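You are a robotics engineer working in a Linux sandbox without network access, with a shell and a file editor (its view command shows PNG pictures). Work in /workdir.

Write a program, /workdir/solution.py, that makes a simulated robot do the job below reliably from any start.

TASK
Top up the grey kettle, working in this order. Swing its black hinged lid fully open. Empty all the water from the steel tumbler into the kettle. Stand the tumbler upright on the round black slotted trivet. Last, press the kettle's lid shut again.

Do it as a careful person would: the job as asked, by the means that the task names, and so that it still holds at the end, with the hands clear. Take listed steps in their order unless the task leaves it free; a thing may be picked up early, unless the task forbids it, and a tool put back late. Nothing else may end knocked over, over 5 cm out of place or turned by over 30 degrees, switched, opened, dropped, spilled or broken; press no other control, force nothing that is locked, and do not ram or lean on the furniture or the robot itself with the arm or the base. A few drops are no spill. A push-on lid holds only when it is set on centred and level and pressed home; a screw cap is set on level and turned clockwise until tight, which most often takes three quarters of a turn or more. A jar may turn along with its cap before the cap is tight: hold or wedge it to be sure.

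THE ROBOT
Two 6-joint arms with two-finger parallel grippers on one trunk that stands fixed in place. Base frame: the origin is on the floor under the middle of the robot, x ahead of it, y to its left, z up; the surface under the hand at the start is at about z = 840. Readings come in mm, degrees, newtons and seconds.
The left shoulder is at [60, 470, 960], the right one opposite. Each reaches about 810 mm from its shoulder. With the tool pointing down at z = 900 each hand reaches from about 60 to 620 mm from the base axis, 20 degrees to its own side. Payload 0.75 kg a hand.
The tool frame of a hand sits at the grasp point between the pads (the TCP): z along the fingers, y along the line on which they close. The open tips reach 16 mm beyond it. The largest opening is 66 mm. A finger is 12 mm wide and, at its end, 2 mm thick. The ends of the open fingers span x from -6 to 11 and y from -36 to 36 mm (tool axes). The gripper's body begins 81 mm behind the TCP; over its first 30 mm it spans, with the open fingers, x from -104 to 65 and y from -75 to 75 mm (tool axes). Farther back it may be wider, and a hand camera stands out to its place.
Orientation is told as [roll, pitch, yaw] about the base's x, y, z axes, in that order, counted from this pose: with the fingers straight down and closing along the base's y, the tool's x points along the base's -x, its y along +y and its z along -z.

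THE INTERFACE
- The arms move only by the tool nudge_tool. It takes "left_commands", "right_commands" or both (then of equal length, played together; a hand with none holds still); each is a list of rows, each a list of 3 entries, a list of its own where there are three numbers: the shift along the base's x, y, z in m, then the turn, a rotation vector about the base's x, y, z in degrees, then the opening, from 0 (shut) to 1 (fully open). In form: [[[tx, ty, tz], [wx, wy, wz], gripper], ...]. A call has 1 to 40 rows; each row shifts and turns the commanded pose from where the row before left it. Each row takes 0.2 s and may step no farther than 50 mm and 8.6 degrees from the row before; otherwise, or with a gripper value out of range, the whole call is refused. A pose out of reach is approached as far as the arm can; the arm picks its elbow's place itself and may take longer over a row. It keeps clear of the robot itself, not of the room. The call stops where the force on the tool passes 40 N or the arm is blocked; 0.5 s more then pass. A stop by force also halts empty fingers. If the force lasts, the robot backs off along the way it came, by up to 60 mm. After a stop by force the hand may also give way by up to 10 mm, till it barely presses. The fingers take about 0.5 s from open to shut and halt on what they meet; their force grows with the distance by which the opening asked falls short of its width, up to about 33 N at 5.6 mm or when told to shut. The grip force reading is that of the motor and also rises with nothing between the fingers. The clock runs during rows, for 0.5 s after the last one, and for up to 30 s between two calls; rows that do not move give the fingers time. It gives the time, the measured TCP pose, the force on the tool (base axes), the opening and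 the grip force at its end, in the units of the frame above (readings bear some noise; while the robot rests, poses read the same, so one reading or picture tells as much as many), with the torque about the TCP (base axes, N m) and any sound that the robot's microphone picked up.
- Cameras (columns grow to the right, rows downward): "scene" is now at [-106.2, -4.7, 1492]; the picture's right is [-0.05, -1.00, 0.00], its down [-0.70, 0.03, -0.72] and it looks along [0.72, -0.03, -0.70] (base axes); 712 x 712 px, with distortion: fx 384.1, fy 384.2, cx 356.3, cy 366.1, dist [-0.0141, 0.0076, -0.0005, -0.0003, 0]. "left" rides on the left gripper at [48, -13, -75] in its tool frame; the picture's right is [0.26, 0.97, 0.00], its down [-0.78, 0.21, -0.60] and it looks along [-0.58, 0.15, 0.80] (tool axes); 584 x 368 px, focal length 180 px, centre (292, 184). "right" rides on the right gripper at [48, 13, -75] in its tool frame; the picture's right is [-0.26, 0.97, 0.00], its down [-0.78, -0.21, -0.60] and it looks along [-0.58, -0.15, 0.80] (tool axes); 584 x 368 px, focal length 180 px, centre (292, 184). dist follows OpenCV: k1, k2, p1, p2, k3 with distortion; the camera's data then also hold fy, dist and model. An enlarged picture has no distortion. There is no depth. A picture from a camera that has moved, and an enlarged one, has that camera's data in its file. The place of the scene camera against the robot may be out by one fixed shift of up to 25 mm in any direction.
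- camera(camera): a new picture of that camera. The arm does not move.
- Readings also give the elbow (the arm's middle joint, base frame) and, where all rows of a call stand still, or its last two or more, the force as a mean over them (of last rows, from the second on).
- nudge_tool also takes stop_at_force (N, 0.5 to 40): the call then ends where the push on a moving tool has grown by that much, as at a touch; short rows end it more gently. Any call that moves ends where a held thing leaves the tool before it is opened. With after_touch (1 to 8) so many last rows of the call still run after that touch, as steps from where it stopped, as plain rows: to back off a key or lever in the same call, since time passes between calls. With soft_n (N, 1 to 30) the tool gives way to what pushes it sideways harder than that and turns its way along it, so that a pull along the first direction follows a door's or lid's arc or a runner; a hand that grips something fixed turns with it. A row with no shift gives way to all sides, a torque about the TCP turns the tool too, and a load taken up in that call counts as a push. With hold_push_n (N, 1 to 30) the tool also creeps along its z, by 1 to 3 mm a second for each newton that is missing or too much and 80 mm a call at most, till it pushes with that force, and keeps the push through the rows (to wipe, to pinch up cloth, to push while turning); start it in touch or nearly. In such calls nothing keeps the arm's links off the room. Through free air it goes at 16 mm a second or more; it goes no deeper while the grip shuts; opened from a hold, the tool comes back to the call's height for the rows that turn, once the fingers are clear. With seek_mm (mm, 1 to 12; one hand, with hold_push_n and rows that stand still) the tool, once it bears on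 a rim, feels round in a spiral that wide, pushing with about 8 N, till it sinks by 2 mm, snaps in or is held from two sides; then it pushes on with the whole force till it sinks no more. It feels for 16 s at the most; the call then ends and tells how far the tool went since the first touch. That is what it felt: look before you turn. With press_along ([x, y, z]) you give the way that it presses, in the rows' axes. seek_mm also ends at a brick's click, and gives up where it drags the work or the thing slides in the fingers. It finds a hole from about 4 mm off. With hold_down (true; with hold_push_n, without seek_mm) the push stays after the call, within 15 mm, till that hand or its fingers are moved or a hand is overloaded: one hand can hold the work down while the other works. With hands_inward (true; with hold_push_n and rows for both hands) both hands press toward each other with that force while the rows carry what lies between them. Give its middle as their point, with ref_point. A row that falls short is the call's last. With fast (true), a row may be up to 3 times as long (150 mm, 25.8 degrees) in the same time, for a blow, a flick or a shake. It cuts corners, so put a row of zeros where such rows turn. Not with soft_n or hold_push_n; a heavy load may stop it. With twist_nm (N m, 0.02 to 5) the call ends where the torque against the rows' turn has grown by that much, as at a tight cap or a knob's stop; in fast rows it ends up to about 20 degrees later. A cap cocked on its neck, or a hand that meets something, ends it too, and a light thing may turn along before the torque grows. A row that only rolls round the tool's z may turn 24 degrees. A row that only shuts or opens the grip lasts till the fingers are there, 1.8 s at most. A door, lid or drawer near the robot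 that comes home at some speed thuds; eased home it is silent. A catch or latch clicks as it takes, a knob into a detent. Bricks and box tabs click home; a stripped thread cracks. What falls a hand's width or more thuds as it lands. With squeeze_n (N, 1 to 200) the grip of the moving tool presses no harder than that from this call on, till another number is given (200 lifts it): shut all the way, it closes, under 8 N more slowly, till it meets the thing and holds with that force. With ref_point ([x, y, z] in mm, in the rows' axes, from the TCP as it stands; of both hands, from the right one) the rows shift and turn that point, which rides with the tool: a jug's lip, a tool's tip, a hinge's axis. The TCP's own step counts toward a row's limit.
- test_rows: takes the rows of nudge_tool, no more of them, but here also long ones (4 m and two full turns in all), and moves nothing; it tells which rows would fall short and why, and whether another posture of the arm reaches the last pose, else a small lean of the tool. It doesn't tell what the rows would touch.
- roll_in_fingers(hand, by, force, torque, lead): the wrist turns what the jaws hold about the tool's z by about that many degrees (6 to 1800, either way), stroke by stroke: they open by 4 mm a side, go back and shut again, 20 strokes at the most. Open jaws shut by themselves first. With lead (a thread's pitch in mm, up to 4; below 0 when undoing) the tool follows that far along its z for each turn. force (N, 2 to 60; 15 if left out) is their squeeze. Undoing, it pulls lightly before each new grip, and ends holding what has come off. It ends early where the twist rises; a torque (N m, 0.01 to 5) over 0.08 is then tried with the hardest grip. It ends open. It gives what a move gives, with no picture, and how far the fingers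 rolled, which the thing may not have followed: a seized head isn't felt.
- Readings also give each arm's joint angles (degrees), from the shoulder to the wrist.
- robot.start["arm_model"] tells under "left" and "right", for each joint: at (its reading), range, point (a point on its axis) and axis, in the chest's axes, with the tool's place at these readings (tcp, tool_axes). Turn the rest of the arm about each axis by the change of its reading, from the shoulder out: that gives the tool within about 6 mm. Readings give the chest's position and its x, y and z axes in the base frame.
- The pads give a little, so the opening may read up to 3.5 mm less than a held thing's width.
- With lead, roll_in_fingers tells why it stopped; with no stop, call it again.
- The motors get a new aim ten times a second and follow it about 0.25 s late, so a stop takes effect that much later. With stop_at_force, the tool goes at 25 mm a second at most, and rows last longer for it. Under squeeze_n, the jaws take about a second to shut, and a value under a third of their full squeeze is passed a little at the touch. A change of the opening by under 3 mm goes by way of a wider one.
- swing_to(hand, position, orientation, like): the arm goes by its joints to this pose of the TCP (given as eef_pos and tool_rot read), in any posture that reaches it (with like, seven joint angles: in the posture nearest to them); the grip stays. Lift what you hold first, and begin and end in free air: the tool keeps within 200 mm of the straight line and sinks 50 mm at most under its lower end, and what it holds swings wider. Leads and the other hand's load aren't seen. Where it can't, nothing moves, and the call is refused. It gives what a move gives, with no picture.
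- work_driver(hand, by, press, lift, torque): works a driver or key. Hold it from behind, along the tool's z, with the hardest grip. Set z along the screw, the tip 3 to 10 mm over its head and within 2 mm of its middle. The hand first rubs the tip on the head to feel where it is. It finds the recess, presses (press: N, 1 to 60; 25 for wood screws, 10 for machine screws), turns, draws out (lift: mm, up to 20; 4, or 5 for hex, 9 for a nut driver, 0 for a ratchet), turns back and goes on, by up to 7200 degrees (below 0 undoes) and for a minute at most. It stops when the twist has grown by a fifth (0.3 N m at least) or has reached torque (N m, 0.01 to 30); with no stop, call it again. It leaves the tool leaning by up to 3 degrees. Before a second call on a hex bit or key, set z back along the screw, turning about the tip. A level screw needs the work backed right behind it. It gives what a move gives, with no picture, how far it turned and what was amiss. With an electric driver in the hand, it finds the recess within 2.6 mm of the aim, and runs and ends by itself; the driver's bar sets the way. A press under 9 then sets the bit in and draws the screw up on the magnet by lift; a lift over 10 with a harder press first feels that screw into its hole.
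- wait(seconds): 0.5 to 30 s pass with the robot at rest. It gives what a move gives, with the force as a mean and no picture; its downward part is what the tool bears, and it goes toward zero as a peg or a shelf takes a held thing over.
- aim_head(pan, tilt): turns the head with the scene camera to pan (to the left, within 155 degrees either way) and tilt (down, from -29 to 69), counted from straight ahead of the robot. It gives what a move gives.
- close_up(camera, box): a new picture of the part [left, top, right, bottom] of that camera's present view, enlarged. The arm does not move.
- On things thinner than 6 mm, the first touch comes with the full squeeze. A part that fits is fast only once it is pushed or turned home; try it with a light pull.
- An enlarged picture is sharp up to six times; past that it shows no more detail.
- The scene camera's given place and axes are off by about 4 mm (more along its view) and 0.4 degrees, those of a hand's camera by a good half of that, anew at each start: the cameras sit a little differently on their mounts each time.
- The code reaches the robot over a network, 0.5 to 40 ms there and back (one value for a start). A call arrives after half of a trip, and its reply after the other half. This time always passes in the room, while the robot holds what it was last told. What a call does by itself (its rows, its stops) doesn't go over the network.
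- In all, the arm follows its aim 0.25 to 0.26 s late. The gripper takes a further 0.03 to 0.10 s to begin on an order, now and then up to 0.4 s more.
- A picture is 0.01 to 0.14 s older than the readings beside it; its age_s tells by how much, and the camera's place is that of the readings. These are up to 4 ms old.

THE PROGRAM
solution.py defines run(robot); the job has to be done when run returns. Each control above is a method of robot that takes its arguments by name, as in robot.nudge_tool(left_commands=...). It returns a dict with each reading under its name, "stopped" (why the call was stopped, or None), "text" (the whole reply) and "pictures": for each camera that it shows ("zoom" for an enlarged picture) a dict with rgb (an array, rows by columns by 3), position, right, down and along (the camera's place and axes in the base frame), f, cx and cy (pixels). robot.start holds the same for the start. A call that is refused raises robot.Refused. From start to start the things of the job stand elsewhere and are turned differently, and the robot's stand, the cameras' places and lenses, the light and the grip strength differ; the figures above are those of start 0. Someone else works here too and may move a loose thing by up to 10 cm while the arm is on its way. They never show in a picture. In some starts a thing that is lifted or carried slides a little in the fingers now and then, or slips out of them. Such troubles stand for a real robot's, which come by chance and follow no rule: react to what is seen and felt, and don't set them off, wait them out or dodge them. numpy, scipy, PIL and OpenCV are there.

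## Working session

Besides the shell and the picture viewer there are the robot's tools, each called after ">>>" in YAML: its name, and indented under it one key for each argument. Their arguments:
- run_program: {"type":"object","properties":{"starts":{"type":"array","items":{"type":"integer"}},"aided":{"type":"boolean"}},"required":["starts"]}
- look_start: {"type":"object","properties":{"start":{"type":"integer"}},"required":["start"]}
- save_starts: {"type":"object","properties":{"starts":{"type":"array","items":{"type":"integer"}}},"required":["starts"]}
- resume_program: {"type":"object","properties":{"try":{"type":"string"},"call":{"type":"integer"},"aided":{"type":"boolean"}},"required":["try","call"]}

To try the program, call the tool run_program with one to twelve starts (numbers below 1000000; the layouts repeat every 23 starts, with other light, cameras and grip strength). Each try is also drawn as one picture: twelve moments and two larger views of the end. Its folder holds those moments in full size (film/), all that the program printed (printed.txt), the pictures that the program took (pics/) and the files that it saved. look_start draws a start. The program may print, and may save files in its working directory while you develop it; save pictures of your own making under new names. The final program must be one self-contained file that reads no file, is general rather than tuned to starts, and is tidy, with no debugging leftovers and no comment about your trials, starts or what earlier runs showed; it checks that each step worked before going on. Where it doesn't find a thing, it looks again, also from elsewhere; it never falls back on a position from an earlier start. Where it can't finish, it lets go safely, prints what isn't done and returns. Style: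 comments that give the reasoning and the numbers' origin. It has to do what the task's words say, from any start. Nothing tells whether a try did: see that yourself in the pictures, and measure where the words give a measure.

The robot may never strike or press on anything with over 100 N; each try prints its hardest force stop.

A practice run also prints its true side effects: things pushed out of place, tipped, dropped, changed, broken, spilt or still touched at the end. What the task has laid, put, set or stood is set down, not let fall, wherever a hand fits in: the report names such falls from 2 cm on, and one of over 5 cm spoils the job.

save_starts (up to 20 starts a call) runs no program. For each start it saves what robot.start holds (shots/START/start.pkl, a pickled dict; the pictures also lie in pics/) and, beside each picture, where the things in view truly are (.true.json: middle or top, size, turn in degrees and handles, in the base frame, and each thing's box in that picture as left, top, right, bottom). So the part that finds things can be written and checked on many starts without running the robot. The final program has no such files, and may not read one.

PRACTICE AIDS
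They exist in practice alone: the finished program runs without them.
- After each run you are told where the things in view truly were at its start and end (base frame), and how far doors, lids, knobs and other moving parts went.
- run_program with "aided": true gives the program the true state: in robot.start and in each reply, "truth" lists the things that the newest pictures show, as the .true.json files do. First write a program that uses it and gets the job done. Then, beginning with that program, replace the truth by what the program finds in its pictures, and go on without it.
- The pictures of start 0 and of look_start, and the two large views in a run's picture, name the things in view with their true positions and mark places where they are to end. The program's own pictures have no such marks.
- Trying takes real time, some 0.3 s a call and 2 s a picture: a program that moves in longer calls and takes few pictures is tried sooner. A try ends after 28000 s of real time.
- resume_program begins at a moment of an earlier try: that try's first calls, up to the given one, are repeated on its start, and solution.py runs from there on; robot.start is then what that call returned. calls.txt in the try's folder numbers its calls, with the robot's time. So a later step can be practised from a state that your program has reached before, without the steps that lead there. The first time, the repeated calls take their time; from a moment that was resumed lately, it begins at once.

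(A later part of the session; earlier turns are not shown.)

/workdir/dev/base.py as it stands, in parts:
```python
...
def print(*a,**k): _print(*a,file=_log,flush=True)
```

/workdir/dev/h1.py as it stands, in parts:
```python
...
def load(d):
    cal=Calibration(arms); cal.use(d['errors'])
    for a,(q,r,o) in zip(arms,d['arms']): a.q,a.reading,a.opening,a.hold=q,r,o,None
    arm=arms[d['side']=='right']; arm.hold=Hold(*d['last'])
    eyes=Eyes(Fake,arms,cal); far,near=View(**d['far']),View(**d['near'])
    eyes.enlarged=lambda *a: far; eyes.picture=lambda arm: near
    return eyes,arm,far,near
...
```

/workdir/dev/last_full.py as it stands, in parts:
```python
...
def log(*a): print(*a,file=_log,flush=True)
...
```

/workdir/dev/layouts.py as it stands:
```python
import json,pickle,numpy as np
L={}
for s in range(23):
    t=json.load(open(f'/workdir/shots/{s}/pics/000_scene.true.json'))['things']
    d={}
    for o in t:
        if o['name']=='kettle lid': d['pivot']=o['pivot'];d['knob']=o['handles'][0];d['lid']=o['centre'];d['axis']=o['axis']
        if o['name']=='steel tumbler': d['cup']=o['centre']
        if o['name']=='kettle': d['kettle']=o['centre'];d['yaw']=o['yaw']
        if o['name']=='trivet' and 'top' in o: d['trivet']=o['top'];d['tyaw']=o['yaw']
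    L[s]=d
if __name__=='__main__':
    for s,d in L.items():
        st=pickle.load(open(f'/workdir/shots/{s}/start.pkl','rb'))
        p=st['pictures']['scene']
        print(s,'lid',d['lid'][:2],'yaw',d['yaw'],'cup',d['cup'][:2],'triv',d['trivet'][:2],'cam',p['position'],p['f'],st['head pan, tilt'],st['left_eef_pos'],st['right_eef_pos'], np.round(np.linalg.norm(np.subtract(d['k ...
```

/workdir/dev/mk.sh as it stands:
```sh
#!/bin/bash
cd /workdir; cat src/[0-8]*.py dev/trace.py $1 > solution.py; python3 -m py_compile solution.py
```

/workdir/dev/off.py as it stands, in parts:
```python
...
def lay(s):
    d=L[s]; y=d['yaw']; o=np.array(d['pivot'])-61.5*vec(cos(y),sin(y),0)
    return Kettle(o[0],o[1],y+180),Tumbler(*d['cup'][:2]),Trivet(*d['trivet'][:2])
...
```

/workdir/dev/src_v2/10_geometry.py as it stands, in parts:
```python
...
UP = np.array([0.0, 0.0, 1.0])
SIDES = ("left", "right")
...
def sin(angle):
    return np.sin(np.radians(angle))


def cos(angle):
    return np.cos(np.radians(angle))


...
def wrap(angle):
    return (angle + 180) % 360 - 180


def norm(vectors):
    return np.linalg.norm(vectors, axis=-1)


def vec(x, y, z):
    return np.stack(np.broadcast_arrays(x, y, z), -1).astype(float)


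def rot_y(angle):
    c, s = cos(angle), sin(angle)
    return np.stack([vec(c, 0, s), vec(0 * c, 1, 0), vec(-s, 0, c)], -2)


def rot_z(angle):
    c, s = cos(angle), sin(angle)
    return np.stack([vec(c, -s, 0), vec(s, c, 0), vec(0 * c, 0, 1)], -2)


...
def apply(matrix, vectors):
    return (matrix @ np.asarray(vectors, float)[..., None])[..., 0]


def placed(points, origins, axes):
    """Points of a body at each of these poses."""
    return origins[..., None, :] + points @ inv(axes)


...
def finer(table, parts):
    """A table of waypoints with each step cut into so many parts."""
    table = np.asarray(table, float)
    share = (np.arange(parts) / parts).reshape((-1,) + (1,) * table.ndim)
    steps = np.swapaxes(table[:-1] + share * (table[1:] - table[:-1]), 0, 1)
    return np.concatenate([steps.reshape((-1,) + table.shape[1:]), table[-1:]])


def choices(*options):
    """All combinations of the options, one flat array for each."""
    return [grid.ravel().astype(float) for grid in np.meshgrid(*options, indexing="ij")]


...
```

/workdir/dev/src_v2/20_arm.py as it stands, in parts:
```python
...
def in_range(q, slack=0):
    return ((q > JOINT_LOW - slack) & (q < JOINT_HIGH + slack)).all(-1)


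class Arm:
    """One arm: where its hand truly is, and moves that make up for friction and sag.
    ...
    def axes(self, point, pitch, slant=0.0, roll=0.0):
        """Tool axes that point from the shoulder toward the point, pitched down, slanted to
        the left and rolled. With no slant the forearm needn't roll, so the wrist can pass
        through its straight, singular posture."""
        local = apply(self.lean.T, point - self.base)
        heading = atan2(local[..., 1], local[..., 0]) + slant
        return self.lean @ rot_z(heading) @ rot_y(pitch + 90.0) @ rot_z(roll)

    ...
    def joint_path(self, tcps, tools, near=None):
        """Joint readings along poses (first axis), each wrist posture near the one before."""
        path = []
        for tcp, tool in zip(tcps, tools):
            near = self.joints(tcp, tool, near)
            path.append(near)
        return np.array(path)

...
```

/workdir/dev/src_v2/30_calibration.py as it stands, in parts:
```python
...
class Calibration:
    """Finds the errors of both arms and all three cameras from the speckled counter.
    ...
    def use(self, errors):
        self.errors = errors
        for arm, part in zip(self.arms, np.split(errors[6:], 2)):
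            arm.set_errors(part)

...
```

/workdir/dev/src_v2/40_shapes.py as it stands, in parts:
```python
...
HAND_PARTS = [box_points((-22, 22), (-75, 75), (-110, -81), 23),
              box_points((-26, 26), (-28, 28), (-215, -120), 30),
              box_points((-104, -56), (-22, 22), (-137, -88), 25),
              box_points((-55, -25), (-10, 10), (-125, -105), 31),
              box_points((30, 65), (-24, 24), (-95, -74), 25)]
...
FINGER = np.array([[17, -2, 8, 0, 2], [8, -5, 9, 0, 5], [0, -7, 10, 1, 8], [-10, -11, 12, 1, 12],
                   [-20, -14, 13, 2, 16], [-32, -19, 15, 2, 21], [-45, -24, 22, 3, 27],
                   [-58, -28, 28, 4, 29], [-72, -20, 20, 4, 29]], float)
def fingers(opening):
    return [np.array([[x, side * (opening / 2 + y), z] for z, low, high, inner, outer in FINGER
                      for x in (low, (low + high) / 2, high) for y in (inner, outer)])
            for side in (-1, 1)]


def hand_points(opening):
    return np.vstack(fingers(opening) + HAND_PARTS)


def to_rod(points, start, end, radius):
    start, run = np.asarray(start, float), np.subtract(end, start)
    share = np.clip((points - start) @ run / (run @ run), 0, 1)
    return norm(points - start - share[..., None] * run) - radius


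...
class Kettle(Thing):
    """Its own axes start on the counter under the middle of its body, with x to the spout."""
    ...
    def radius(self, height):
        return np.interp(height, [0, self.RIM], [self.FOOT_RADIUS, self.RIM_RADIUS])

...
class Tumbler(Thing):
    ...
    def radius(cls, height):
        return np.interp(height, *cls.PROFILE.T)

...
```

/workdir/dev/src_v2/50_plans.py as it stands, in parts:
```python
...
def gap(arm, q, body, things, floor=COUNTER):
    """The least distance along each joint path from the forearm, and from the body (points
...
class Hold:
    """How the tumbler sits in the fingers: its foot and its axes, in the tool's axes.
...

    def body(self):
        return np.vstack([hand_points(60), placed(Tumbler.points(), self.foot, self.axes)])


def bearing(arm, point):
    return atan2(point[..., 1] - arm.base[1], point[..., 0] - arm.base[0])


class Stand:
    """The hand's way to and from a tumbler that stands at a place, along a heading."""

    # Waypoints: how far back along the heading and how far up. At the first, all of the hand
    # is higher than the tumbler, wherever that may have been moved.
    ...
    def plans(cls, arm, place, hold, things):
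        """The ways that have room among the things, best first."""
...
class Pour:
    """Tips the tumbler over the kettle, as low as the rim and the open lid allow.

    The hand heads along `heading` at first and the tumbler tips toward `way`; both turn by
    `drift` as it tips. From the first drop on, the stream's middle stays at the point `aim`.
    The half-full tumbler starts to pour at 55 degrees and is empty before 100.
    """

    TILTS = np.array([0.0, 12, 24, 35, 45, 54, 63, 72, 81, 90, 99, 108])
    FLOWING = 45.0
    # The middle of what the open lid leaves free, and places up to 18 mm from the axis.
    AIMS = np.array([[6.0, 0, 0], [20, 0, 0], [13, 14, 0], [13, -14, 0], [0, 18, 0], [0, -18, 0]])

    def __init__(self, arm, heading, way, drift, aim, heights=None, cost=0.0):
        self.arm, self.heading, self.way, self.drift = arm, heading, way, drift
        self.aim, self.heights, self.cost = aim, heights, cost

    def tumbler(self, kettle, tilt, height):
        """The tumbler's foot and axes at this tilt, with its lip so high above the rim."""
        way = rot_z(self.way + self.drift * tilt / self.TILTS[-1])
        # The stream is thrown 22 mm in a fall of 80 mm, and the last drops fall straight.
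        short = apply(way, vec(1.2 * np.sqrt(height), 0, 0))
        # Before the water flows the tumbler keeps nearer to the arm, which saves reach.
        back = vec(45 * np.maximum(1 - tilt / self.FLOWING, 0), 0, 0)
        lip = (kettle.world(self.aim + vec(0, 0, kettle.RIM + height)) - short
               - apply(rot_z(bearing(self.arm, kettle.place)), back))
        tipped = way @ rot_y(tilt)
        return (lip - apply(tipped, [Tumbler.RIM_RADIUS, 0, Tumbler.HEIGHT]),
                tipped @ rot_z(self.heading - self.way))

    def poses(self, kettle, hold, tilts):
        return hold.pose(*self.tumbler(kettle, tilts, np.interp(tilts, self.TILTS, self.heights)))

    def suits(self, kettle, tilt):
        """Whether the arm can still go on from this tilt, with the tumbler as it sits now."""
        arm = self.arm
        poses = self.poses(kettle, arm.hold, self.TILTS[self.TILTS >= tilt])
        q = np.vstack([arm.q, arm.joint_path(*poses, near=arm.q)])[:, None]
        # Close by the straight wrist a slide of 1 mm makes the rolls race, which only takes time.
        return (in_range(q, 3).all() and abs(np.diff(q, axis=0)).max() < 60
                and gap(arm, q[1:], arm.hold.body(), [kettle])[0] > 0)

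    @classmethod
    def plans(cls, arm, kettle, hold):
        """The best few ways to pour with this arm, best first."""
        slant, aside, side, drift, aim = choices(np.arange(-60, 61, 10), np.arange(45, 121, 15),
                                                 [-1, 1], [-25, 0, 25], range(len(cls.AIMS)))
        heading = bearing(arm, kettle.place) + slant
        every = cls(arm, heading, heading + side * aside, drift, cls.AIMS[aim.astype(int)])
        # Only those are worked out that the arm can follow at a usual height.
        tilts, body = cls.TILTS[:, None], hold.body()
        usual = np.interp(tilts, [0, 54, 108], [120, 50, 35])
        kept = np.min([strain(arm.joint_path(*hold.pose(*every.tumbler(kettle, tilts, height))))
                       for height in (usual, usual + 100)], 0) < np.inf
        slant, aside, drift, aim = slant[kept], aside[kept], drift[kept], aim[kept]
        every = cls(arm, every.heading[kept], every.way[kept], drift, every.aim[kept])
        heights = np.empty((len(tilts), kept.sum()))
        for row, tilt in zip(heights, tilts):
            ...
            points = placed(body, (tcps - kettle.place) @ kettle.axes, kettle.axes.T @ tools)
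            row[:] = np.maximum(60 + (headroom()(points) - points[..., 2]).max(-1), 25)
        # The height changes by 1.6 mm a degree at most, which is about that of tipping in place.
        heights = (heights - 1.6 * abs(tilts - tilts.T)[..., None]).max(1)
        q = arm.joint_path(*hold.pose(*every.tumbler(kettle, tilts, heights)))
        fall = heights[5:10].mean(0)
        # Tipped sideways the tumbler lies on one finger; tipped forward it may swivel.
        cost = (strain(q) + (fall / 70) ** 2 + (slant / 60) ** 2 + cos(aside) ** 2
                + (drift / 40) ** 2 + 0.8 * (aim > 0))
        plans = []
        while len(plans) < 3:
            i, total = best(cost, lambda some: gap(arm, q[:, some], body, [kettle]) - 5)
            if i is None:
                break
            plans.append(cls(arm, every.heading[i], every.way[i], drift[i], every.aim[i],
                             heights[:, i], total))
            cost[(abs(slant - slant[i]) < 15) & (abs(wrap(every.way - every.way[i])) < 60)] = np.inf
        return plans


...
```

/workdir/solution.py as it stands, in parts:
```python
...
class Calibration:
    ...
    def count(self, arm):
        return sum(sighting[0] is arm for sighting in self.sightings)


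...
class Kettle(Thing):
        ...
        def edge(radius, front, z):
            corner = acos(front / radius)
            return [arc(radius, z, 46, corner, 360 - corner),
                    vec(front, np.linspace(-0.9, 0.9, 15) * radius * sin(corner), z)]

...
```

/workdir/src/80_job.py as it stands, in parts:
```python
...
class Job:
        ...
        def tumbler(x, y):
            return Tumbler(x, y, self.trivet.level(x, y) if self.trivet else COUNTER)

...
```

View /tmp/r.png

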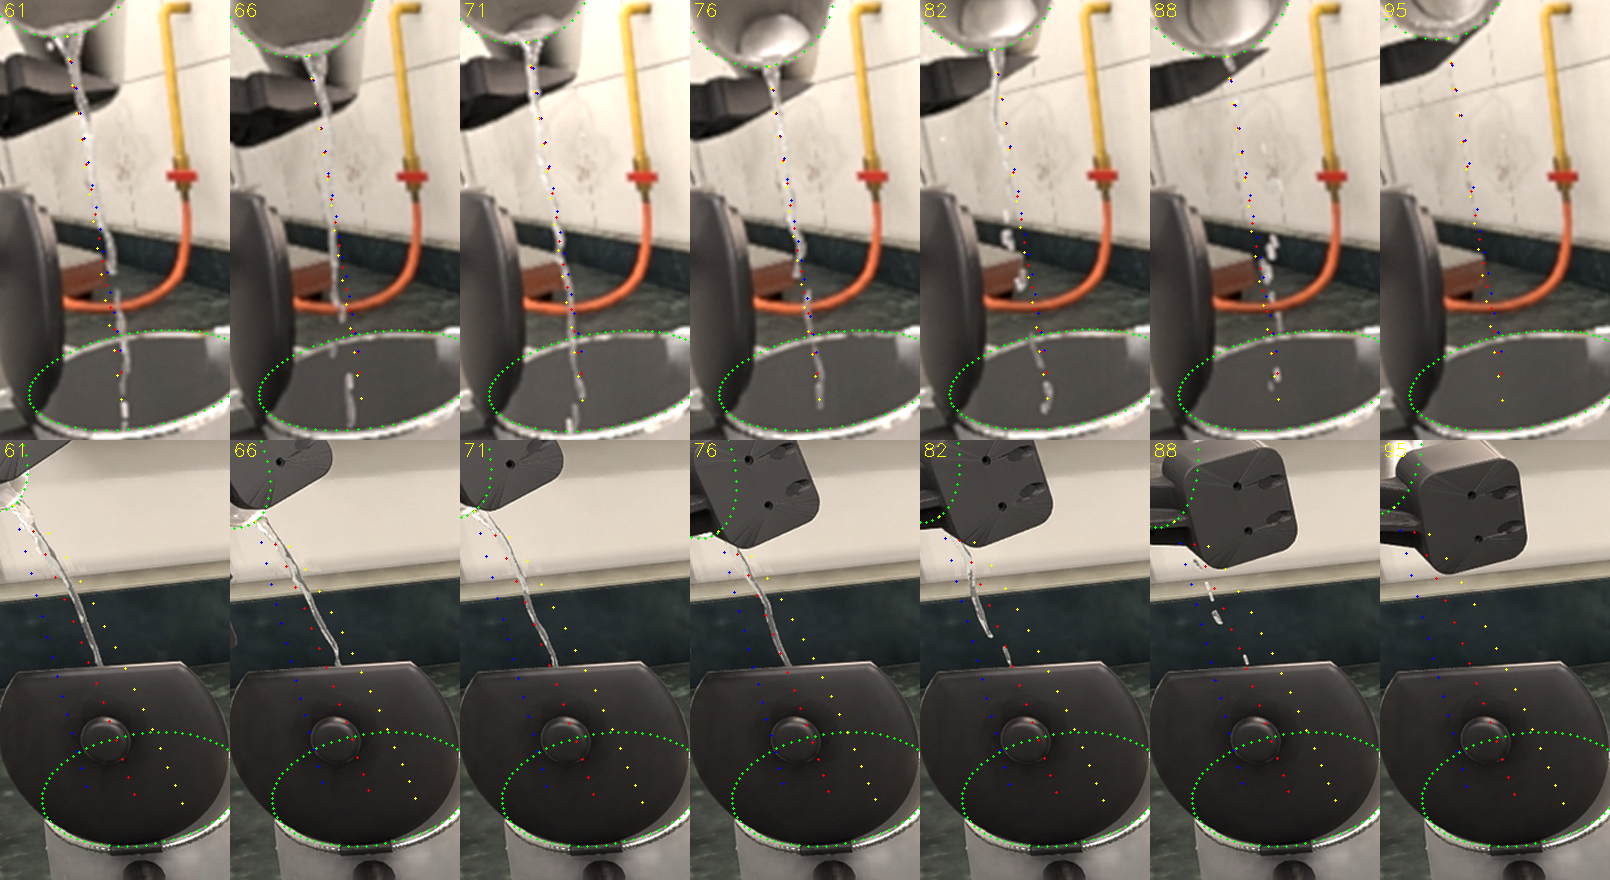

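```bash
cd /workdir; cat > dev/x3.py <<'EOF'
exec(open('/workdir/dev/off.py').read())
def clear(hold,aside,tilt):
    op=2*Tumbler.radius(hold.numbers[1])
    F=np.vstack([finer(f.reshape(len(FINGER),6,3),5).reshape(-1,3) for f in fingers(op)]+HAND_PARTS)
    P=(F-hold.foot)@hold.axes@rot_z(aside)
    lip=vec(38,0,95)
    return to_rod(P,lip,lip+150*vec(sin(tilt),0,-cos(tilt)),0).min()
for h in [(7,36,28),(8,42,28),(10,47,28),(10,52,28),(11,59,26),(10,61,27),(10,47,35),(7,36,40),(7,36,18)]:
    print(h,*[np.array([clear(Hold(*h),a,t) for a in range(45,121,15)]) for t in (54,70)])
EOF
python3 dev/x3.py; grep -h "> tip_out" runs/04[4-9]*/log.txt 2>/dev/null | python3 -c "
import sys,re,collections
c=collections.Counter()
for l in sys.stdin:
    h=float(re.search(r\"heading': (-?[\d.]+)\",l)[1]); w=float(re.search(r\"way': (-?[\d.]+)\",l)[1]); c[round(abs(w-h))]+=1
print(c)"; echo; grep -H " hold " runs/0[3-5]*/log.txt | python3 -c "
import sys,re
for l in sys.stdin:
    m=re.search(r'runs/(\S+)/log.txt:\s+hold (\d+) \[(.*?)\] open ([\d.]+) tilt ([\d.]+)',l)
    if m and float(m[3].split()[1])>44 and float(m[5])>30 and float(m[5])<60: print(m[1],m[2],m[3],m[4],m[5])"
```

```text
(7, 36, 28) [47.8 40.1 30.3 18.8  5.7  7.6] [47.8 41.5 33.9 22.8 10.   3.5]
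(8, 42, 28) [43.2 35.3 26.  14.9  2.4  5.9] [43.3 36.9 29.4 18.5  5.6  6.8]
(10, 47, 28) [38.2 30.4 21.5 10.7  1.4  2.2] [38.6 32.2 24.7 13.9  1.6  2.7]
(10, 52, 28) [34.7 27.  18.6  8.1  3.5  0.9] [35.2 29.  21.6 11.   1.6  1. ]
(11, 59, 26) [29.3 22.2 14.1  4.7  4.6  4. ] [30.1 24.2 17.   7.2  4.2  1.9]
(10, 61, 27) [28.6 21.5 13.1  3.9  3.6  5.2] [29.2 23.1 15.9  6.3  3.6  0.5]
(10, 47, 35) [35.1 28.1 18.   6.4  5.4  2.6] [35.1 28.1 20.7  9.1  3.9  3.2]
(7, 36, 40) [40.  32.8 22.8 10.2  3.5  0.2] [40.  32.8 25.2 12.9  0.6  0.2]
(7, 36, 18) [49.  42.7 35.3 25.1 12.8  0.9] [52.3 47.4 39.9 30.2 18.2  5.6]
Counter({90: 2})

036_start61 167 10.8 66.9 18.1  0.5 59.6 44.5
052_start2318 155 11.2 59.  26.1 -0.1 58.8 44.3
```

```bash
cd /workdir; cp -r src dev/src_v3; python3 - <<'EOF'
p='src/50_plans.py'; s=open(p).read()
s=s.replace('''    def body(self):
        return np.vstack([hand_points(60), placed(Tumbler.points(), self.foot, self.axes)])
''','''    def body(self):
        return np.vstack([hand_points(60), placed(Tumbler.points(), self.foot, self.axes)])

    def to_stream(self, aside):
        """How far the fingers are from the first water, which falls straight from the lip, when
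        the tumbler tips that many degrees aside of the hand's heading. The pitched fingers run
        toward its rim, so the lower one gets into the stream once it has slid down in them."""
        points = np.vstack([finer(finger.reshape(len(FINGER), -1), 4).reshape(-1, 3)
                            for finger in fingers(2 * Tumbler.radius(self.numbers[1]))])
        lip, down = vec(Tumbler.RIM_RADIUS, 0, Tumbler.HEIGHT), rot_y(-Pour.FIRST_DROP) @ -UP
        return to_rod((points - self.foot) @ self.axes @ rot_z(aside), lip, lip + 99 * down, 0).min()
''')
s=s.replace('''    FLOWING = 45.0
''','''    FLOWING, FIRST_DROP = 45.0, 55.0
''')
s=s.replace('''        return (in_range(q, 3).all() and abs(np.diff(q, axis=0)).max() < 60
                and gap(arm, q[1:], arm.hold.body(), [kettle])[0] > 0)
''','''        return (in_range(q, 3).all() and abs(np.diff(q, axis=0)).max() < 60
                and gap(arm, q[1:], arm.hold.body(), [kettle])[0] > 0
                and arm.hold.to_stream(self.way - self.heading) > 9)
''')
s=s.replace('''        slant, aside, side, drift, aim = choices(np.arange(-60, 61, 10), np.arange(45, 121, 15),
                                                 [-1, 1], [-25, 0, 25], range(len(cls.AIMS)))
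        heading = bearing(arm, kettle.place) + slant
        every = cls(arm, heading, heading + side * aside, drift, cls.AIMS[aim.astype(int)])
''','''        # At the lip the stream is up to 18 mm wide, and a finger that touches it deflects it.
        asides = [aside for aside in np.outer([-1, 1], ASIDES).ravel()
                  if hold.to_stream(aside) > 12]
        slant, aside, drift, aim = choices(np.arange(-60, 61, 10), asides, [-25, 0, 25],
                                           range(len(cls.AIMS)))
        heading = bearing(arm, kettle.place) + slant
        every = cls(arm, heading, heading + aside, drift, cls.AIMS[aim.astype(int)])
''')
s=s.replace("1.2 * np.sqrt(height)","SHORT * np.sqrt(height)")
open(p,'w').write(s)
EOF
cat > dev/x4.py <<'EOF'
# plans on logged calibrations: x4.py SRC SHORT ASIDES layouts
import sys,glob,pickle,re,time
src=sys.argv[1]
exec(''.join(open(f).read() for f in sorted(glob.glob(f'/workdir/{src}/[1-8]*.py'))))
np.set_printoptions(precision=0,suppress=True,linewidth=200)
SHORT=float(sys.argv[2]); ASIDES=eval(sys.argv[3]); want=eval(sys.argv[4]); holds=eval(sys.argv[5]); most=int(sys.argv[6])
class Fake: start=pickle.load(open('/workdir/shots/0/start.pkl','rb'))
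arms=[Arm(Fake,s) for s in SIDES]; c=Calibration(arms)
cases={}
for f in sorted(glob.glob('/workdir/runs/0[3-5]*/log.txt'))[::-1]:
    t=open(f).read(); s=int(re.search(r'start(\d+)',f)[1])
    e=re.findall(r'errors (\[.*\])',t); k=re.findall(r'look \d+ kettle \[(.*?)\] h(-?[\d.]+) lid([\d.]+)',t); k=[x for x in k if float(x[2])>70]
    if e and k and len(eval(e[-1]))==40: cases.setdefault(s%23,{}).setdefault(s,(eval(e[-1]),k[0]))
for l in want:
  for s,(e,k) in list(cases.get(l,{}).items())[:most]:
    c.use(np.array(e)); k=Kettle(*map(float,k[0].split()[:2]),float(k[1]),float(k[2])); out=[]
    for h in holds:
        h=Hold(*h); P=sorted([p for a in arms for p in Pour.plans(a,k,h)],key=lambda p:p.cost)
        if not P: out.append('NONE'); continue
        p=P[0]; q=p.arm.joint_path(*p.poses(k,h,p.TILTS))
        out.append(f"{p.arm.side[0]} c{p.cost:.1f} w{wrap(p.way-k.heading):.0f} a{wrap(p.way-p.heading):.0f} d{p.drift:.0f} aim{p.aim[:2]} f{p.heights[5:10].mean():.0f} e{q[:,2].min():.0f}")
    print(l,s,' | '.join(out))
EOF
H="[(7,36,28),(10,61,27)]"
(python3 dev/x4.py dev/src_v3 0 0 "[18,8,14,3]" "$H" 5 > /tmp/o1.txt & python3 dev/x4.py src 1.2 "[45,60,75,90]" "[18,8,14,3]" "$H" 5 > /tmp/o2.txt; wait); cat /tmp/o1.txt; echo; cat /tmp/o2.txt
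```

```text
18 2318 l c9.2 w-113 a-90 d0 aim[ 0. 18.] f162 e40 | l c9.1 w-123 a-90 d0 aim[ 0. 18.] f157 e39
18 500038 l c9.2 w-113 a-90 d0 aim[ 0. 18.] f162 e40 | l c9.1 w-123 a-90 d0 aim[ 0. 18.] f157 e39
18 110 l c9.2 w-113 a-90 d0 aim[ 0. 18.] f162 e40 | l c9.2 w-123 a-90 d0 aim[ 0. 18.] f157 e39
18 87 l c9.3 w-113 a-90 d0 aim[ 0. 18.] f162 e39 | l c9.3 w-123 a-90 d0 aim[ 0. 18.] f157 e38
8 100 l c6.4 w-87 a-75 d0 aim[ 0. 18.] f142 e49 | l c6.4 w-82 a-90 d0 aim[6. 0.] f160 e50
8 8 l c6.4 w-87 a-75 d0 aim[ 0. 18.] f142 e49 | l c6.5 w-82 a-90 d0 aim[6. 0.] f160 e49
14 106 l c5.0 w114 a75 d0 aim[6. 0.] f144 e58 | l c4.9 w114 a75 d0 aim[6. 0.] f138 e54
14 14 l c4.6 w111 a60 d25 aim[ 13. -14.] f94 e50 | l c4.7 w116 a75 d0 aim[6. 0.] f138 e57
3 72 r c1.7 w-157 a75 d25 aim[6. 0.] f51 e55 | r c1.8 w-167 a75 d25 aim[ 13. -14.] f37 e59

18 2318 l c9.2 w-113 a-90 d0 aim[ 0. 18.] f162 e40 | NONE
18 500038 l c9.2 w-113 a-90 d0 aim[ 0. 18.] f162 e40 | NONE
18 110 l c9.2 w-113 a-90 d0 aim[ 0. 18.] f162 e40 | NONE
18 87 l c9.3 w-113 a-90 d0 aim[ 0. 18.] f162 e39 | NONE
8 100 l c6.4 w-87 a-75 d0 aim[ 0. 18.] f142 e49 | l c6.9 w-87 a-75 d0 aim[ 0. 18.] f141 e45
8 8 l c6.4 w-87 a-75 d0 aim[ 0. 18.] f142 e49 | l c7.0 w-87 a-75 d0 aim[ 0. 18.] f141 e45
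14 106 l c5.0 w114 a75 d0 aim[6. 0.] f144 e58 | l c4.9 w114 a75 d0 aim[6. 0.] f138 e54
14 14 l c4.6 w111 a60 d25 aim[ 13. -14.] f94 e50 | l c4.7 w116 a75 d0 aim[6. 0.] f138 e57
3 72 r c1.7 w-157 a75 d25 aim[6. 0.] f51 e55 | r c1.8 w-167 a75 d25 aim[ 13. -14.] f37 e59
```

```bash
cd /workdir; H="[(7,36,28),(8,42,28),(10,50,28),(10,61,27)]"
(python3 dev/x4.py src 1.6 "[45,60,75,90]" "[18,8,14]" "$H" 1 > /tmp/o1.txt & python3 dev/x4.py src 1.6 "[50,60,70,80,90]" "[18,8,14]" "$H" 1 > /tmp/o2.txt; wait); cat /tmp/o1.txt; echo; cat /tmp/o2.txt;  python3 dev/x4.py src 1.2 "[50,60,70,80,90]" "[18,8,14]" "$H" 1; echo; python3 dev/x4.py src 1.6 "[60,65,70,75,80,85,90,95]" "[18,8,14]" "$H" 1
```

```text
18 2318 l c8.7 w-113 a-90 d0 aim[ 0. 18.] f160 e42 | l c9.3 w-113 a-90 d0 aim[ 0. 18.] f160 e39 | NONE | NONE
8 100 l c6.3 w-87 a-75 d0 aim[ 0. 18.] f141 e49 | l c6.4 w-87 a-75 d0 aim[ 0. 18.] f141 e49 | l c6.9 w-67 a-75 d-25 aim[ 0. 18.] f141 e46 | l c6.9 w-87 a-75 d0 aim[ 0. 18.] f139 e45
14 106 l c4.7 w109 a60 d25 aim[ 13. -14.] f91 e48 | l c5.0 w94 a75 d25 aim[6. 0.] f143 e57 | l c4.9 w114 a75 d0 aim[6. 0.] f142 e56 | l c4.7 w114 a75 d0 aim[6. 0.] f137 e55

18 2318 l c8.6 w-123 a-80 d0 aim[ 0. 18.] f137 e37 | l c9.3 w-113 a-90 d0 aim[ 0. 18.] f160 e39 | NONE | NONE
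8 100 l c6.2 w-82 a-80 d0 aim[ 0. 18.] f146 e53 | l c6.5 w78 a80 d0 aim[6. 0.] f153 e47 | l c6.7 w78 a80 d0 aim[6. 0.] f152 e45 | l c7.3 w-82 a-70 d0 aim[ 0. 18.] f135 e42
14 106 l c3.7 w119 a70 d25 aim[  0. -18.] f96 e55 | l c4.0 w119 a70 d25 aim[  0. -18.] f102 e55 | l c4.8 w119 a70 d0 aim[  0. -18.] f129 e60 | l c4.7 w119 a70 d0 aim[  0. -18.] f127 e59
18 2318 l c9.2 w-123 a-80 d0 aim[ 0. 18.] f141 e37 | l c9.1 w-123 a-80 d0 aim[ 0. 18.] f143 e36 | NONE | NONE
8 100 l c6.3 w-92 a-80 d0 aim[ 0. 18.] f145 e51 | l c6.5 w78 a80 d0 aim[6. 0.] f153 e47 | l c6.8 w78 a80 d0 aim[6. 0.] f152 e45 | l c7.7 w-82 a-70 d0 aim[ 0. 18.] f136 e41
14 106 l c4.0 w119 a70 d25 aim[  0. -18.] f102 e54 | l c4.3 w119 a70 d25 aim[  0. -18.] f107 e54 | l c4.8 w119 a70 d0 aim[  0. -18.] f129 e59 | l c4.8 w119 a70 d0 aim[  0. -18.] f127 e58

18 2318 l c8.4 w-118 a-85 d0 aim[ 0. 18.] f150 e41 | l c9.0 w-118 a-85 d0 aim[ 0. 18.] f152 e40 | l c9.5 w-118 a-85 d0 aim[ 0. 18.] f153 e36 | NONE
8 100 l c6.2 w-82 a-80 d0 aim[ 0. 18.] f146 e53 | l c6.4 w-87 a-75 d0 aim[ 0. 18.] f141 e49 | l c6.5 w83 a85 d0 aim[6. 0.] f156 e48 | l c6.9 w-87 a-75 d0 aim[ 0. 18.] f139 e45
14 106 l c3.7 w119 a70 d25 aim[  0. -18.] f96 e55 | l c4.0 w119 a70 d25 aim[  0. -18.] f102 e55 | l c4.8 w119 a70 d0 aim[  0. -18.] f129 e60 | l c4.7 w119 a70 d0 aim[  0. -18.] f127 e59
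```

```bash
cd /workdir; python3 - <<'EOF'
s=open('dev/x4.py').read()
s=s.replace("        out.append(f\"","""        T=p.TILTS[5:10]; feet,ax=p.tumbler(k,T,p.heights[5:10]); lip=(feet+apply(ax,0*feet+[0,0,95])+apply(rot_z(p.way+p.drift*T/108)@rot_y(T),[38,0,0])-k.place)@k.axes
        far=lip+apply(rot_z(p.way+p.drift*T/108-k.heading),vec(3.6*np.sqrt(p.heights[5:10]),0,0))
        mg=lambda P:np.minimum(56-norm(P[:,:2]),P[:,0]+46).min()
        out.append(f\"m{mg(lip):.0f}/{mg(far):.0f} """)
open('dev/x4.py','w').write(s)
EOF
H="[(7,36,28),(10,61,27)]"
(python3 dev/x4.py dev/src_v3 0 0 "range(23)" "$H" 1 > /tmp/o1.txt & python3 dev/x4.py src 1.6 "[50,60,70,80,90]" "range(23)" "$H" 1 > /tmp/o2.txt; wait); cat /tmp/o1.txt; echo; cat /tmp/o2.txt
```

```text
0 69 m40/35 r c1.4 w-163 a75 d25 aim[6. 0.] f65 e74 | m42/37 r c1.1 w-163 a75 d25 aim[6. 0.] f54 e74
1 70 m42/40 l c0.7 w-131 a75 d0 aim[6. 0.] f45 e75 | m42/40 l c0.7 w-126 a90 d0 aim[6. 0.] f56 e84
2 2 m40/34 r c1.2 w140 a-90 d0 aim[6. 0.] f74 e67 | m40/35 r c0.9 w140 a-90 d0 aim[6. 0.] f62 e64
3 72 m42/37 r c1.7 w-157 a75 d25 aim[6. 0.] f51 e55 | m33/34 r c1.8 w-167 a75 d25 aim[ 13. -14.] f37 e59
4 4 m42/38 r c1.3 w-144 a75 d25 aim[6. 0.] f56 e63 | m41/37 r c1.0 w-139 a90 d0 aim[6. 0.] f57 e59
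6 29 m42/40 l c0.6 w130 a-75 d0 aim[6. 0.] f44 e86 | m42/38 l c0.7 w140 a-75 d0 aim[6. 0.] f45 e77
7 76 m42/38 l c1.1 w151 a-75 d-25 aim[6. 0.] f50 e66 | m42/39 l c0.9 w151 a-75 d-25 aim[6. 0.] f46 e65
8 100 m23/44 l c6.4 w-87 a-75 d0 aim[ 0. 18.] f142 e49 | m40/24 l c6.4 w-82 a-90 d0 aim[6. 0.] f160 e50
9 78 m39/29 l c2.3 w157 a60 d25 aim[6. 0.] f74 e76 | m39/30 l c2.1 w157 a60 d25 aim[6. 0.] f68 e76
10 56 m38/27 l c1.7 w-171 a90 d0 aim[6. 0.] f87 e70 | m39/32 l c1.5 w-176 a75 d25 aim[6. 0.] f69 e73
11 80 m42/39 l c0.9 w-123 a90 d0 aim[6. 0.] f62 e101 | m43/40 l c0.6 w-138 a75 d0 aim[6. 0.] f42 e81
12 104 m39/32 l c2.4 w132 a60 d25 aim[6. 0.] f79 e61 | m26/39 l c3.0 w152 a60 d0 aim[ 13. -14.] f68 e61
14 106 m38/29 l c5.0 w114 a75 d0 aim[6. 0.] f144 e58 | m38/29 l c4.9 w114 a75 d0 aim[6. 0.] f138 e54
15 107 m41/38 r c1.2 w-146 a75 d25 aim[6. 0.] f56 e65 | m40/35 r c1.1 w-141 a90 d0 aim[6. 0.] f62 e58
16 62 m41/36 r c1.3 w-161 a75 d25 aim[6. 0.] f59 e79 | m42/37 r c1.0 w-161 a75 d25 aim[6. 0.] f52 e79
17 40 m40/35 r c1.1 w138 a-90 d0 aim[6. 0.] f70 e69 | m41/37 r c0.8 w138 a-90 d0 aim[6. 0.] f57 e68
18 2318 m23/34 l c9.2 w-113 a-90 d0 aim[ 0. 18.] f162 e40 | m24/29 l c9.1 w-123 a-90 d0 aim[ 0. 18.] f157 e39
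19 19 m42/40 l c0.8 w130 a-75 d0 aim[6. 0.] f44 e89 | m42/38 l c0.7 w140 a-75 d0 aim[6. 0.] f46 e80
20 112 m41/38 r c1.4 w135 a-90 d0 aim[6. 0.] f60 e54 | m42/38 l c1.5 w-156 a60 d25 aim[6. 0.] f45 e75
21 21 m42/39 l c0.6 w-136 a75 d0 aim[6. 0.] f45 e67 | m43/40 l c0.6 w-136 a75 d0 aim[6. 0.] f40 e63

0 69 m38/39 r c1.2 w-158 a80 d25 aim[6. 0.] f49 e80 | m37/38 r c1.3 w-168 a70 d25 aim[6. 0.] f61 e67
1 70 m39/41 l c0.6 w-136 a70 d0 aim[6. 0.] f47 e66 | m40/42 l c0.6 w-136 a70 d0 aim[6. 0.] f38 e66
2 2 m36/37 r c1.2 w140 a-90 d0 aim[6. 0.] f73 e68 | m40/42 r c1.0 w150 a-70 d-25 aim[6. 0.] f41 e67
3 72 m40/26 r c1.9 w-162 a80 d25 aim[  0. -18.] f51 e63 | m32/35 r c2.3 w-162 a70 d25 aim[ 13. -14.] f36 e56
4 4 m38/40 r c1.2 w-139 a80 d0 aim[6. 0.] f54 e57 | m40/42 r c1.1 w-149 a70 d25 aim[6. 0.] f41 e59
6 29 m39/41 l c0.6 w135 a-70 d0 aim[6. 0.] f47 e78 | m40/42 l c0.7 w135 a-70 d0 aim[6. 0.] f38 e80
7 76 m39/41 l c1.0 w146 a-80 d-25 aim[6. 0.] f50 e71 | m40/41 l c1.1 w156 a-70 d-25 aim[6. 0.] f43 e60
8 100 m18/48 l c6.2 w-82 a-80 d0 aim[ 0. 18.] f146 e53 | m19/49 l c7.3 w-82 a-70 d0 aim[ 0. 18.] f135 e42
9 78 m34/32 l c2.1 w177 a70 d0 aim[6. 0.] f78 e74 | m35/33 l c2.0 w177 a70 d0 aim[6. 0.] f74 e73
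10 56 m39/42 l c1.0 w-131 a80 d0 aim[6. 0.] f47 e69 | m35/34 l c1.5 w179 a70 d25 aim[6. 0.] f69 e66
11 80 m39/41 l c0.6 w-133 a80 d0 aim[6. 0.] f47 e93 | m40/43 l c0.9 w-133 a70 d0 aim[6. 0.] f37 e84
12 104 m35/33 l c2.0 w142 a70 d25 aim[6. 0.] f80 e67 | m23/41 l c2.8 w142 a70 d25 aim[ 13. -14.] f74 e69
14 106 m23/31 l c3.7 w119 a70 d25 aim[  0. -18.] f96 e55 | m21/35 l c4.7 w119 a70 d0 aim[  0. -18.] f127 e59
15 107 m39/41 r c1.2 w-151 a70 d25 aim[6. 0.] f44 e62 | m40/42 r c1.0 w-151 a70 d25 aim[6. 0.] f41 e61
16 62 m39/40 r c1.2 w-156 a80 d25 aim[6. 0.] f47 e84 | m37/38 r c1.2 w-166 a70 d25 aim[6. 0.] f57 e72
17 40 m36/38 r c1.1 w138 a-90 d0 aim[6. 0.] f68 e70 | m40/42 r c0.9 w148 a-70 d-25 aim[6. 0.] f41 e68
18 2318 m20/33 l c8.6 w-123 a-80 d0 aim[ 0. 18.] f137 e37 | NONE
19 19 m39/41 l c0.7 w135 a-80 d0 aim[6. 0.] f49 e89 | m40/42 l c0.9 w135 a-70 d0 aim[6. 0.] f38 e83
20 112 m38/40 r c1.3 w135 a-90 d0 aim[6. 0.] f59 e55 | m39/40 l c1.5 w-156 a60 d25 aim[6. 0.] f43 e74
21 21 m38/41 l c0.8 w-131 a90 d0 aim[6. 0.] f60 e81 | m40/42 l c1.0 w-141 a70 d25 aim[6. 0.] f46 e73
```

```bash
cd /workdir; python3 - <<'EOF'
p='src/50_plans.py'; s=open(p).read()
def rep(a,b):
    global s
    assert s.count(a)==1,a
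    s=s.replace(a,b)
rep('''        # The stream is thrown 22 mm in a fall of 80 mm, and the last drops fall straight.
        short = apply(way, vec(SHORT * np.sqrt(height), 0, 0))
''','''        # The first and last drops fall straight, and scatter more than the full stream does.
        short = apply(way, vec(self.throw(height) / 3, 0, 0))
''')
rep('''    def tumbler(self, kettle, tilt, height):
''','''    @staticmethod
    def throw(fall):
        """How far the full stream is thrown: side views show up to 45 mm in a fall of 160 mm."""
        return 3.6 * np.sqrt(fall)

    def tumbler(self, kettle, tilt, height):
''')
rep('''From the first drop on, the stream's middle stays at the point `aim`.''','''From the first drop on, the water lands round the point `aim`.''')
rep('''        asides = [aside for aside in np.outer([-1, 1], ASIDES).ravel()
                  if hold.to_stream(aside) > 12]
''','''        asides = [side * aside for aside in (45, 60, 75, 90) for side in (-1, 1)
                  if hold.to_stream(side * aside) > 12]
''')
rep('''                + (drift / 40) ** 2 + 0.8 * (aim > 0))
        plans = []
''','''                + (drift / 40) ** 2 + 0.8 * (aim > 0))
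        # Midway through the pour, the full stream must land 15 mm inside the rim's inner edge.
        midway = rot_z(every.way + 0.7 * drift - kettle.heading)
        cost[norm(every.aim + apply(midway, vec(cls.throw(fall) * 2 / 3, 0, 0))) > 41] = np.inf
        plans = []
''')
rep('''        toward its rim, so the lower one gets into the stream once it has slid down in them."""
        points = np.vstack([finer(finger.reshape(len(FINGER), -1), 4).reshape(-1, 3)
                            for finger in fingers(2 * Tumbler.radius(self.numbers[1]))])
        lip, down = vec(Tumbler.RIM_RADIUS, 0, Tumbler.HEIGHT), rot_y(-Pour.FIRST_DROP) @ -UP
        return to_rod((points - self.foot) @ self.axes @ rot_z(aside), lip, lip + 99 * down, 0).min()
''','''        toward its rim, so the lower one is in the stream once the tumbler has slid down."""
        points = np.vstack([finer(finger.reshape(len(FINGER), -1), 4).reshape(-1, 3)
                            for finger in fingers(2 * Tumbler.radius(self.numbers[1]))])
        points = (points - self.foot) @ self.axes @ rot_z(aside)
        lip = vec(Tumbler.RIM_RADIUS, 0, Tumbler.HEIGHT)
        return to_rod(points, lip, lip - rot_y(-Pour.FIRST_DROP) @ vec(0, 0, 100), 0).min()
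''')
rep("The half-full tumbler starts to pour at 55 degrees and is empty before 100.","The half-full tumbler starts to pour at FIRST_DROP and is empty before 100 degrees.")
open(p,'w').write(s)
EOF
cat src/[0-8]*.py > solution.py; python3 dev/lint.py | tail -3; cp dev/final_v3.py solution.py; diff <(cat dev/src_v3/[0-8]*.py) <(cat src/[0-8]*.py)
H="[(7,36,28),(10,61,27),(10,67,18),(10,47,38)]"; python3 dev/x4.py src 0 0 "range(23)" "$H" 1 | sed 's/aim//g'
python3 - <<'EOF'
exec(open('/workdir/dev/off.py').read())
print([round(Hold(11,59,26).to_stream(a),1) for a in (45,60,75,90,-90)],[round(Hold().to_stream(a),1) for a in (45,60,75,90,-90)])
k,c,t=lay(1); k.lid=82
Hold.to_stream=lambda s,a:0
print(Pour.plans(arms[0],k,Hold()))
EOF
```

```text
unused local joint in edges
unused local ray in gauge
never read: ['__init__']
1081a1082,1091
>     def to_stream(self, aside):
>         """How far the fingers are from the first water, which falls straight from the lip, when
>         the tumbler tips that many degrees aside of the hand's heading. The pitched fingers run
>         toward its rim, so the lower one is in the stream once the tumbler has slid down."""
>         points = np.vstack([finer(finger.reshape(len(FINGER), -1), 4).reshape(-1, 3)
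>                             for finger in fingers(2 * Tumbler.radius(self.numbers[1]))])
>         points = (points - self.foot) @ self.axes @ rot_z(aside)
>         lip = vec(Tumbler.RIM_RADIUS, 0, Tumbler.HEIGHT)
>         return to_rod(points, lip, lip - rot_y(-Pour.FIRST_DROP) @ vec(0, 0, 100), 0).min()
> 
1144,1145c1154,1155
<     `drift` as it tips. From the first drop on, the stream's middle stays at the point `aim`.
<     The half-full tumbler starts to pour at 55 degrees and is empty before 100.
---
>     `drift` as it tips. From the first drop on, the water lands round the point `aim`.
>     The half-full tumbler starts to pour at FIRST_DROP and is empty before 100 degrees.
1149c1159
<     FLOWING = 45.0
---
>     FLOWING, FIRST_DROP = 45.0, 55.0
1156a1167,1171
>     @staticmethod
>     def throw(fall):
>         """How far the full stream is thrown: side views show up to 45 mm in a fall of 160 mm."""
>         return 3.6 * np.sqrt(fall)
> 
1160,1161c1175,1176
<         # The stream is thrown 22 mm in a fall of 80 mm, and the last drops fall straight.
<         short = apply(way, vec(1.2 * np.sqrt(height), 0, 0))
---
>         # The first and last drops fall straight, and scatter more than the full stream does.
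>         short = apply(way, vec(self.throw(height) / 3, 0, 0))
1180c1195,1196
<                 and gap(arm, q[1:], arm.hold.body(), [kettle])[0] > 0)
---
>                 and gap(arm, q[1:], arm.hold.body(), [kettle])[0] > 0
>                 and arm.hold.to_stream(self.way - self.heading) > 9)
1185,1186c1201,1205
<         slant, aside, side, drift, aim = choices(np.arange(-60, 61, 10), np.arange(45, 121, 15),
<                                                  [-1, 1], [-25, 0, 25], range(len(cls.AIMS)))
---
>         # At the lip the stream is up to 18 mm wide, and a finger that touches it deflects it.
>         asides = [side * aside for aside in (45, 60, 75, 90) for side in (-1, 1)
>                   if hold.to_stream(side * aside) > 12]
>         slant, aside, drift, aim = choices(np.arange(-60, 61, 10), asides, [-25, 0, 25],
>                                            range(len(cls.AIMS)))
1188c1207
<         every = cls(arm, heading, heading + side * aside, drift, cls.AIMS[aim.astype(int)])
---
>         every = cls(arm, heading, heading + aside, drift, cls.AIMS[aim.astype(int)])
1207a1227,1229
>         # Midway through the pour, the full stream must land 15 mm inside the rim's inner edge.
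>         midway = rot_z(every.way + 0.7 * drift - kettle.heading)
>         cost[norm(every.aim + apply(midway, vec(cls.throw(fall) * 2 / 3, 0, 0))) > 41] = np.inf
0 69 m40/35 r c1.4 w-163 a75 d25 [6. 0.] f65 e74 | m42/37 r c1.1 w-163 a75 d25 [6. 0.] f54 e74 | m43/41 r c2.0 w-128 a60 d0 [6. 0.] f44 e58 | m40/36 r c2.0 w-153 a75 d25 [6. 0.] f79 e65
1 70 m42/40 l c0.7 w-131 a75 d0 [6. 0.] f45 e75 | m43/41 l c0.8 w-131 a75 d0 [6. 0.] f41 e71 | m34/27 l c2.5 w-106 a60 d25 [20.  0.] f47 e77 | m32/34 l c1.4 w109 a-75 d0 [20.  0.] f40 e61
2 2 m40/34 r c1.2 w140 a-90 d0 [6. 0.] f74 e67 | m42/38 r c1.1 w145 a-75 d-25 [6. 0.] f52 e69 | m42/38 l c1.5 w-156 a60 d25 [6. 0.] f44 e76 | m36/29 r c1.8 w145 a-75 d-25 [13. 14.] f44 e66
3 72 m42/37 r c1.7 w-157 a75 d25 [6. 0.] f51 e55 | m33/34 r c1.8 w-167 a75 d25 [ 13. -14.] f37 e59 | m34/31 r c3.7 w-142 a60 d0 [ 13. -14.] f35 e48 | m34/27 r c4.1 w-157 a75 d25 [ 13. -14.] f71 e46
4 4 m42/38 r c1.3 w-144 a75 d25 [6. 0.] f56 e63 | m42/38 r c1.2 w-144 a75 d25 [6. 0.] f52 e62 | m40/32 l c2.1 w143 a60 d25 [6. 0.] f63 e68 | m36/29 r c1.9 w-144 a75 d25 [ 13. -14.] f42 e58
6 29 m42/40 l c0.6 w130 a-75 d0 [6. 0.] f44 e86 | m42/38 l c0.7 w140 a-75 d0 [6. 0.] f45 e77 | m32/35 l c2.6 w110 a-45 d0 [20.  0.] f34 e83 | m32/34 l c1.3 w-110 a75 d0 [20.  0.] f40 e74
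7 76 m42/38 l c1.1 w151 a-75 d-25 [6. 0.] f50 e66 | m42/39 l c0.9 w151 a-75 d-25 [6. 0.] f46 e65 | m30/39 l c2.5 w126 a-60 d0 [20.  0.] f34 e62 | m36/28 l c2.0 w141 a-75 d-25 [13. 14.] f43 e60
8 100 m23/44 l c6.4 w-87 a-75 d0 [ 0. 18.] f142 e49 | m23/45 l c6.9 w-87 a-75 d0 [ 0. 18.] f141 e45 | m24/45 l c9.0 w-72 a-60 d-25 [ 0. 18.] f128 e36 | NONE
9 78 m39/29 l c2.3 w157 a60 d25 [6. 0.] f74 e76 | m39/30 l c2.1 w157 a60 d25 [6. 0.] f68 e76 | m40/31 l c1.9 w147 a60 d25 [6. 0.] f62 e84 | m39/31 l c3.0 w152 a45 d0 [6. 0.] f76 e67
10 56 m38/27 l c1.7 w-171 a90 d0 [6. 0.] f87 e70 | m39/32 l c1.5 w-176 a75 d25 [6. 0.] f69 e73 | m42/39 l c1.9 w-151 a60 d25 [6. 0.] f44 e60 | m38/30 l c1.9 w-176 a75 d25 [6. 0.] f83 e62
11 80 m42/39 l c0.9 w-123 a90 d0 [6. 0.] f62 e101 | m43/40 l c0.6 w-138 a75 d0 [6. 0.] f42 e81 | m34/26 l c2.7 w-103 a60 d25 [20.  0.] f61 e92 | m41/35 l c1.3 w112 a-75 d0 [6. 0.] f72 e73
12 104 m39/32 l c2.4 w132 a60 d25 [6. 0.] f79 e61 | m26/39 l c3.0 w152 a60 d0 [ 13. -14.] f68 e61 | m40/32 l c1.9 w142 a60 d25 [6. 0.] f63 e62 | m25/37 l c3.7 w152 a60 d0 [ 13. -14.] f85 e55
14 106 m38/29 l c5.0 w114 a75 d0 [6. 0.] f144 e58 | m38/29 l c4.9 w114 a75 d0 [6. 0.] f138 e54 | m26/33 l c5.1 w119 a60 d0 [  0. -18.] f120 e53 | m24/34 l c6.2 w114 a75 d0 [  0. -18.] f140 e51
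15 107 m41/38 r c1.2 w-146 a75 d25 [6. 0.] f56 e65 | m41/38 r c1.2 w-146 a75 d25 [6. 0.] f53 e64 | m40/32 l c1.9 w148 a60 d25 [6. 0.] f61 e68 | m35/29 r c2.0 w-146 a75 d25 [ 13. -14.] f47 e60
16 62 m41/36 r c1.3 w-161 a75 d25 [6. 0.] f59 e79 | m42/37 r c1.0 w-161 a75 d25 [6. 0.] f52 e79 | m42/36 r c2.1 w-136 a60 d25 [6. 0.] f59 e63 | m39/33 r c1.9 w-161 a75 d25 [6. 0.] f82 e65
17 40 m40/35 r c1.1 w138 a-90 d0 [6. 0.] f70 e69 | m42/38 r c1.2 w143 a-75 d-25 [6. 0.] f53 e71 | m28/47 l c2.0 w-176 a60 d25 [20.  0.] f38 e96 | m36/28 r c1.7 w143 a-75 d-25 [13. 14.] f45 e67
18 2318 m23/34 l c9.2 w-113 a-90 d0 [ 0. 18.] f162 e40 | NONE | NONE | NONE
19 19 m42/40 l c0.8 w130 a-75 d0 [6. 0.] f44 e89 | m42/38 l c0.7 w140 a-75 d0 [6. 0.] f46 e80 | m34/27 l c2.6 w105 a-60 d-25 [20.  0.] f55 e89 | m32/34 l c1.3 w-110 a75 d0 [20.  0.] f40 e78
20 112 m41/38 r c1.4 w135 a-90 d0 [6. 0.] f60 e54 | m42/38 l c1.5 w-156 a60 d25 [6. 0.] f45 e75 | m42/38 l c1.5 w-156 a60 d25 [6. 0.] f44 e76 | m38/28 l c2.0 w169 a75 d25 [6. 0.] f84 e86
21 21 m42/39 l c0.6 w-136 a75 d0 [6. 0.] f45 e67 | m43/40 l c0.6 w-136 a75 d0 [6. 0.] f40 e63 | m42/35 l c2.4 w-111 a60 d0 [6. 0.] f75 e66 | m41/35 l c1.4 w-136 a75 d25 [6. 0.] f66 e69
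[np.float64(29.7), np.float64(22.4), np.float64(14.2), np.float64(5.0), np.float64(5.0)] [np.float64(47.8), np.float64(40.4), np.float64(30.5), np.float64(19.1), np.float64(19.1)]
[]
```

```bash
cd /workdir; dev/mk.sh
```

```text
(no output)
```

>>> run_program:
  starts: [2318]

```text
start 2318: the program ran to its end; ended at 357 s after 254 calls; force stops 0; side effects: none; picture: runs/055_start2318/film.png
truly, at the start (base frame, mm): kettle lid middle [574.0, 35.0, 1039.0], turned to -0.0 degrees (shut 0.0, open 82.0); steel tumbler middle [287.0, -67.0, 888.0], turned -156.0 degrees; kettle middle [546.0, 38.0, 938.0], turned 174.0 degrees; trivet top [460.0, -180.0, 858.0], turned -90.0 degrees; water bowl middle [620.0, 400.0, 872.0], turned -90.0 degrees; trivet middle [460.0, -180.0, 849.0], turned -90.0 degrees; small steel bowl middle [580.0, 650.0, 858.0], turned -90.0 degrees
truly, at the end (base frame, mm): kettle lid middle [573.0, 35.0, 1039.0], turned to -0.0 degrees (shut 0.0, open 82.0); steel tumbler middle [462.0, -181.0, 906.0], turned 172.0 degrees; kettle middle [546.0, 38.0, 938.0], turned 174.0 degrees; trivet top [460.0, -180.0, 858.0], turned -90.0 degrees; water bowl middle [620.0, 400.0, 872.0], turned -90.0 degrees; small steel bowl middle [580.0, 650.0, 858.0], turned -90.0 degrees; trivet middle [460.0, -180.0, 849.0], turned -90.0 degrees
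truly, parts that move: kettle lid turns from 0 (shut) to 82 (open) degrees: -0 at the start, -0 to 82 on the way, -0 at the end; kettle switch turns from 0 (shut) to 14 (open) degrees: -0 at the start, -0 to -0 on the way, 0 at the end; top drawer slides from 0 (shut) to 465 (open) mm: 0 at the start, 0 to 0 on the way, 0 at the end; right burner knob turns from 0 (shut) to 170 (open) degrees: 0 at the start, 0 to 0 on the way, 0 at the end; gas cock turns from 0 (shut) to 90 (open) degrees: -0 at the start, -0 to -0 on the way, -0 at the end; second drawer slides from 0 (shut) to 465 (open) mm: 0 at the start, 0 to 0 on the way, 0 at the end
Done.
```

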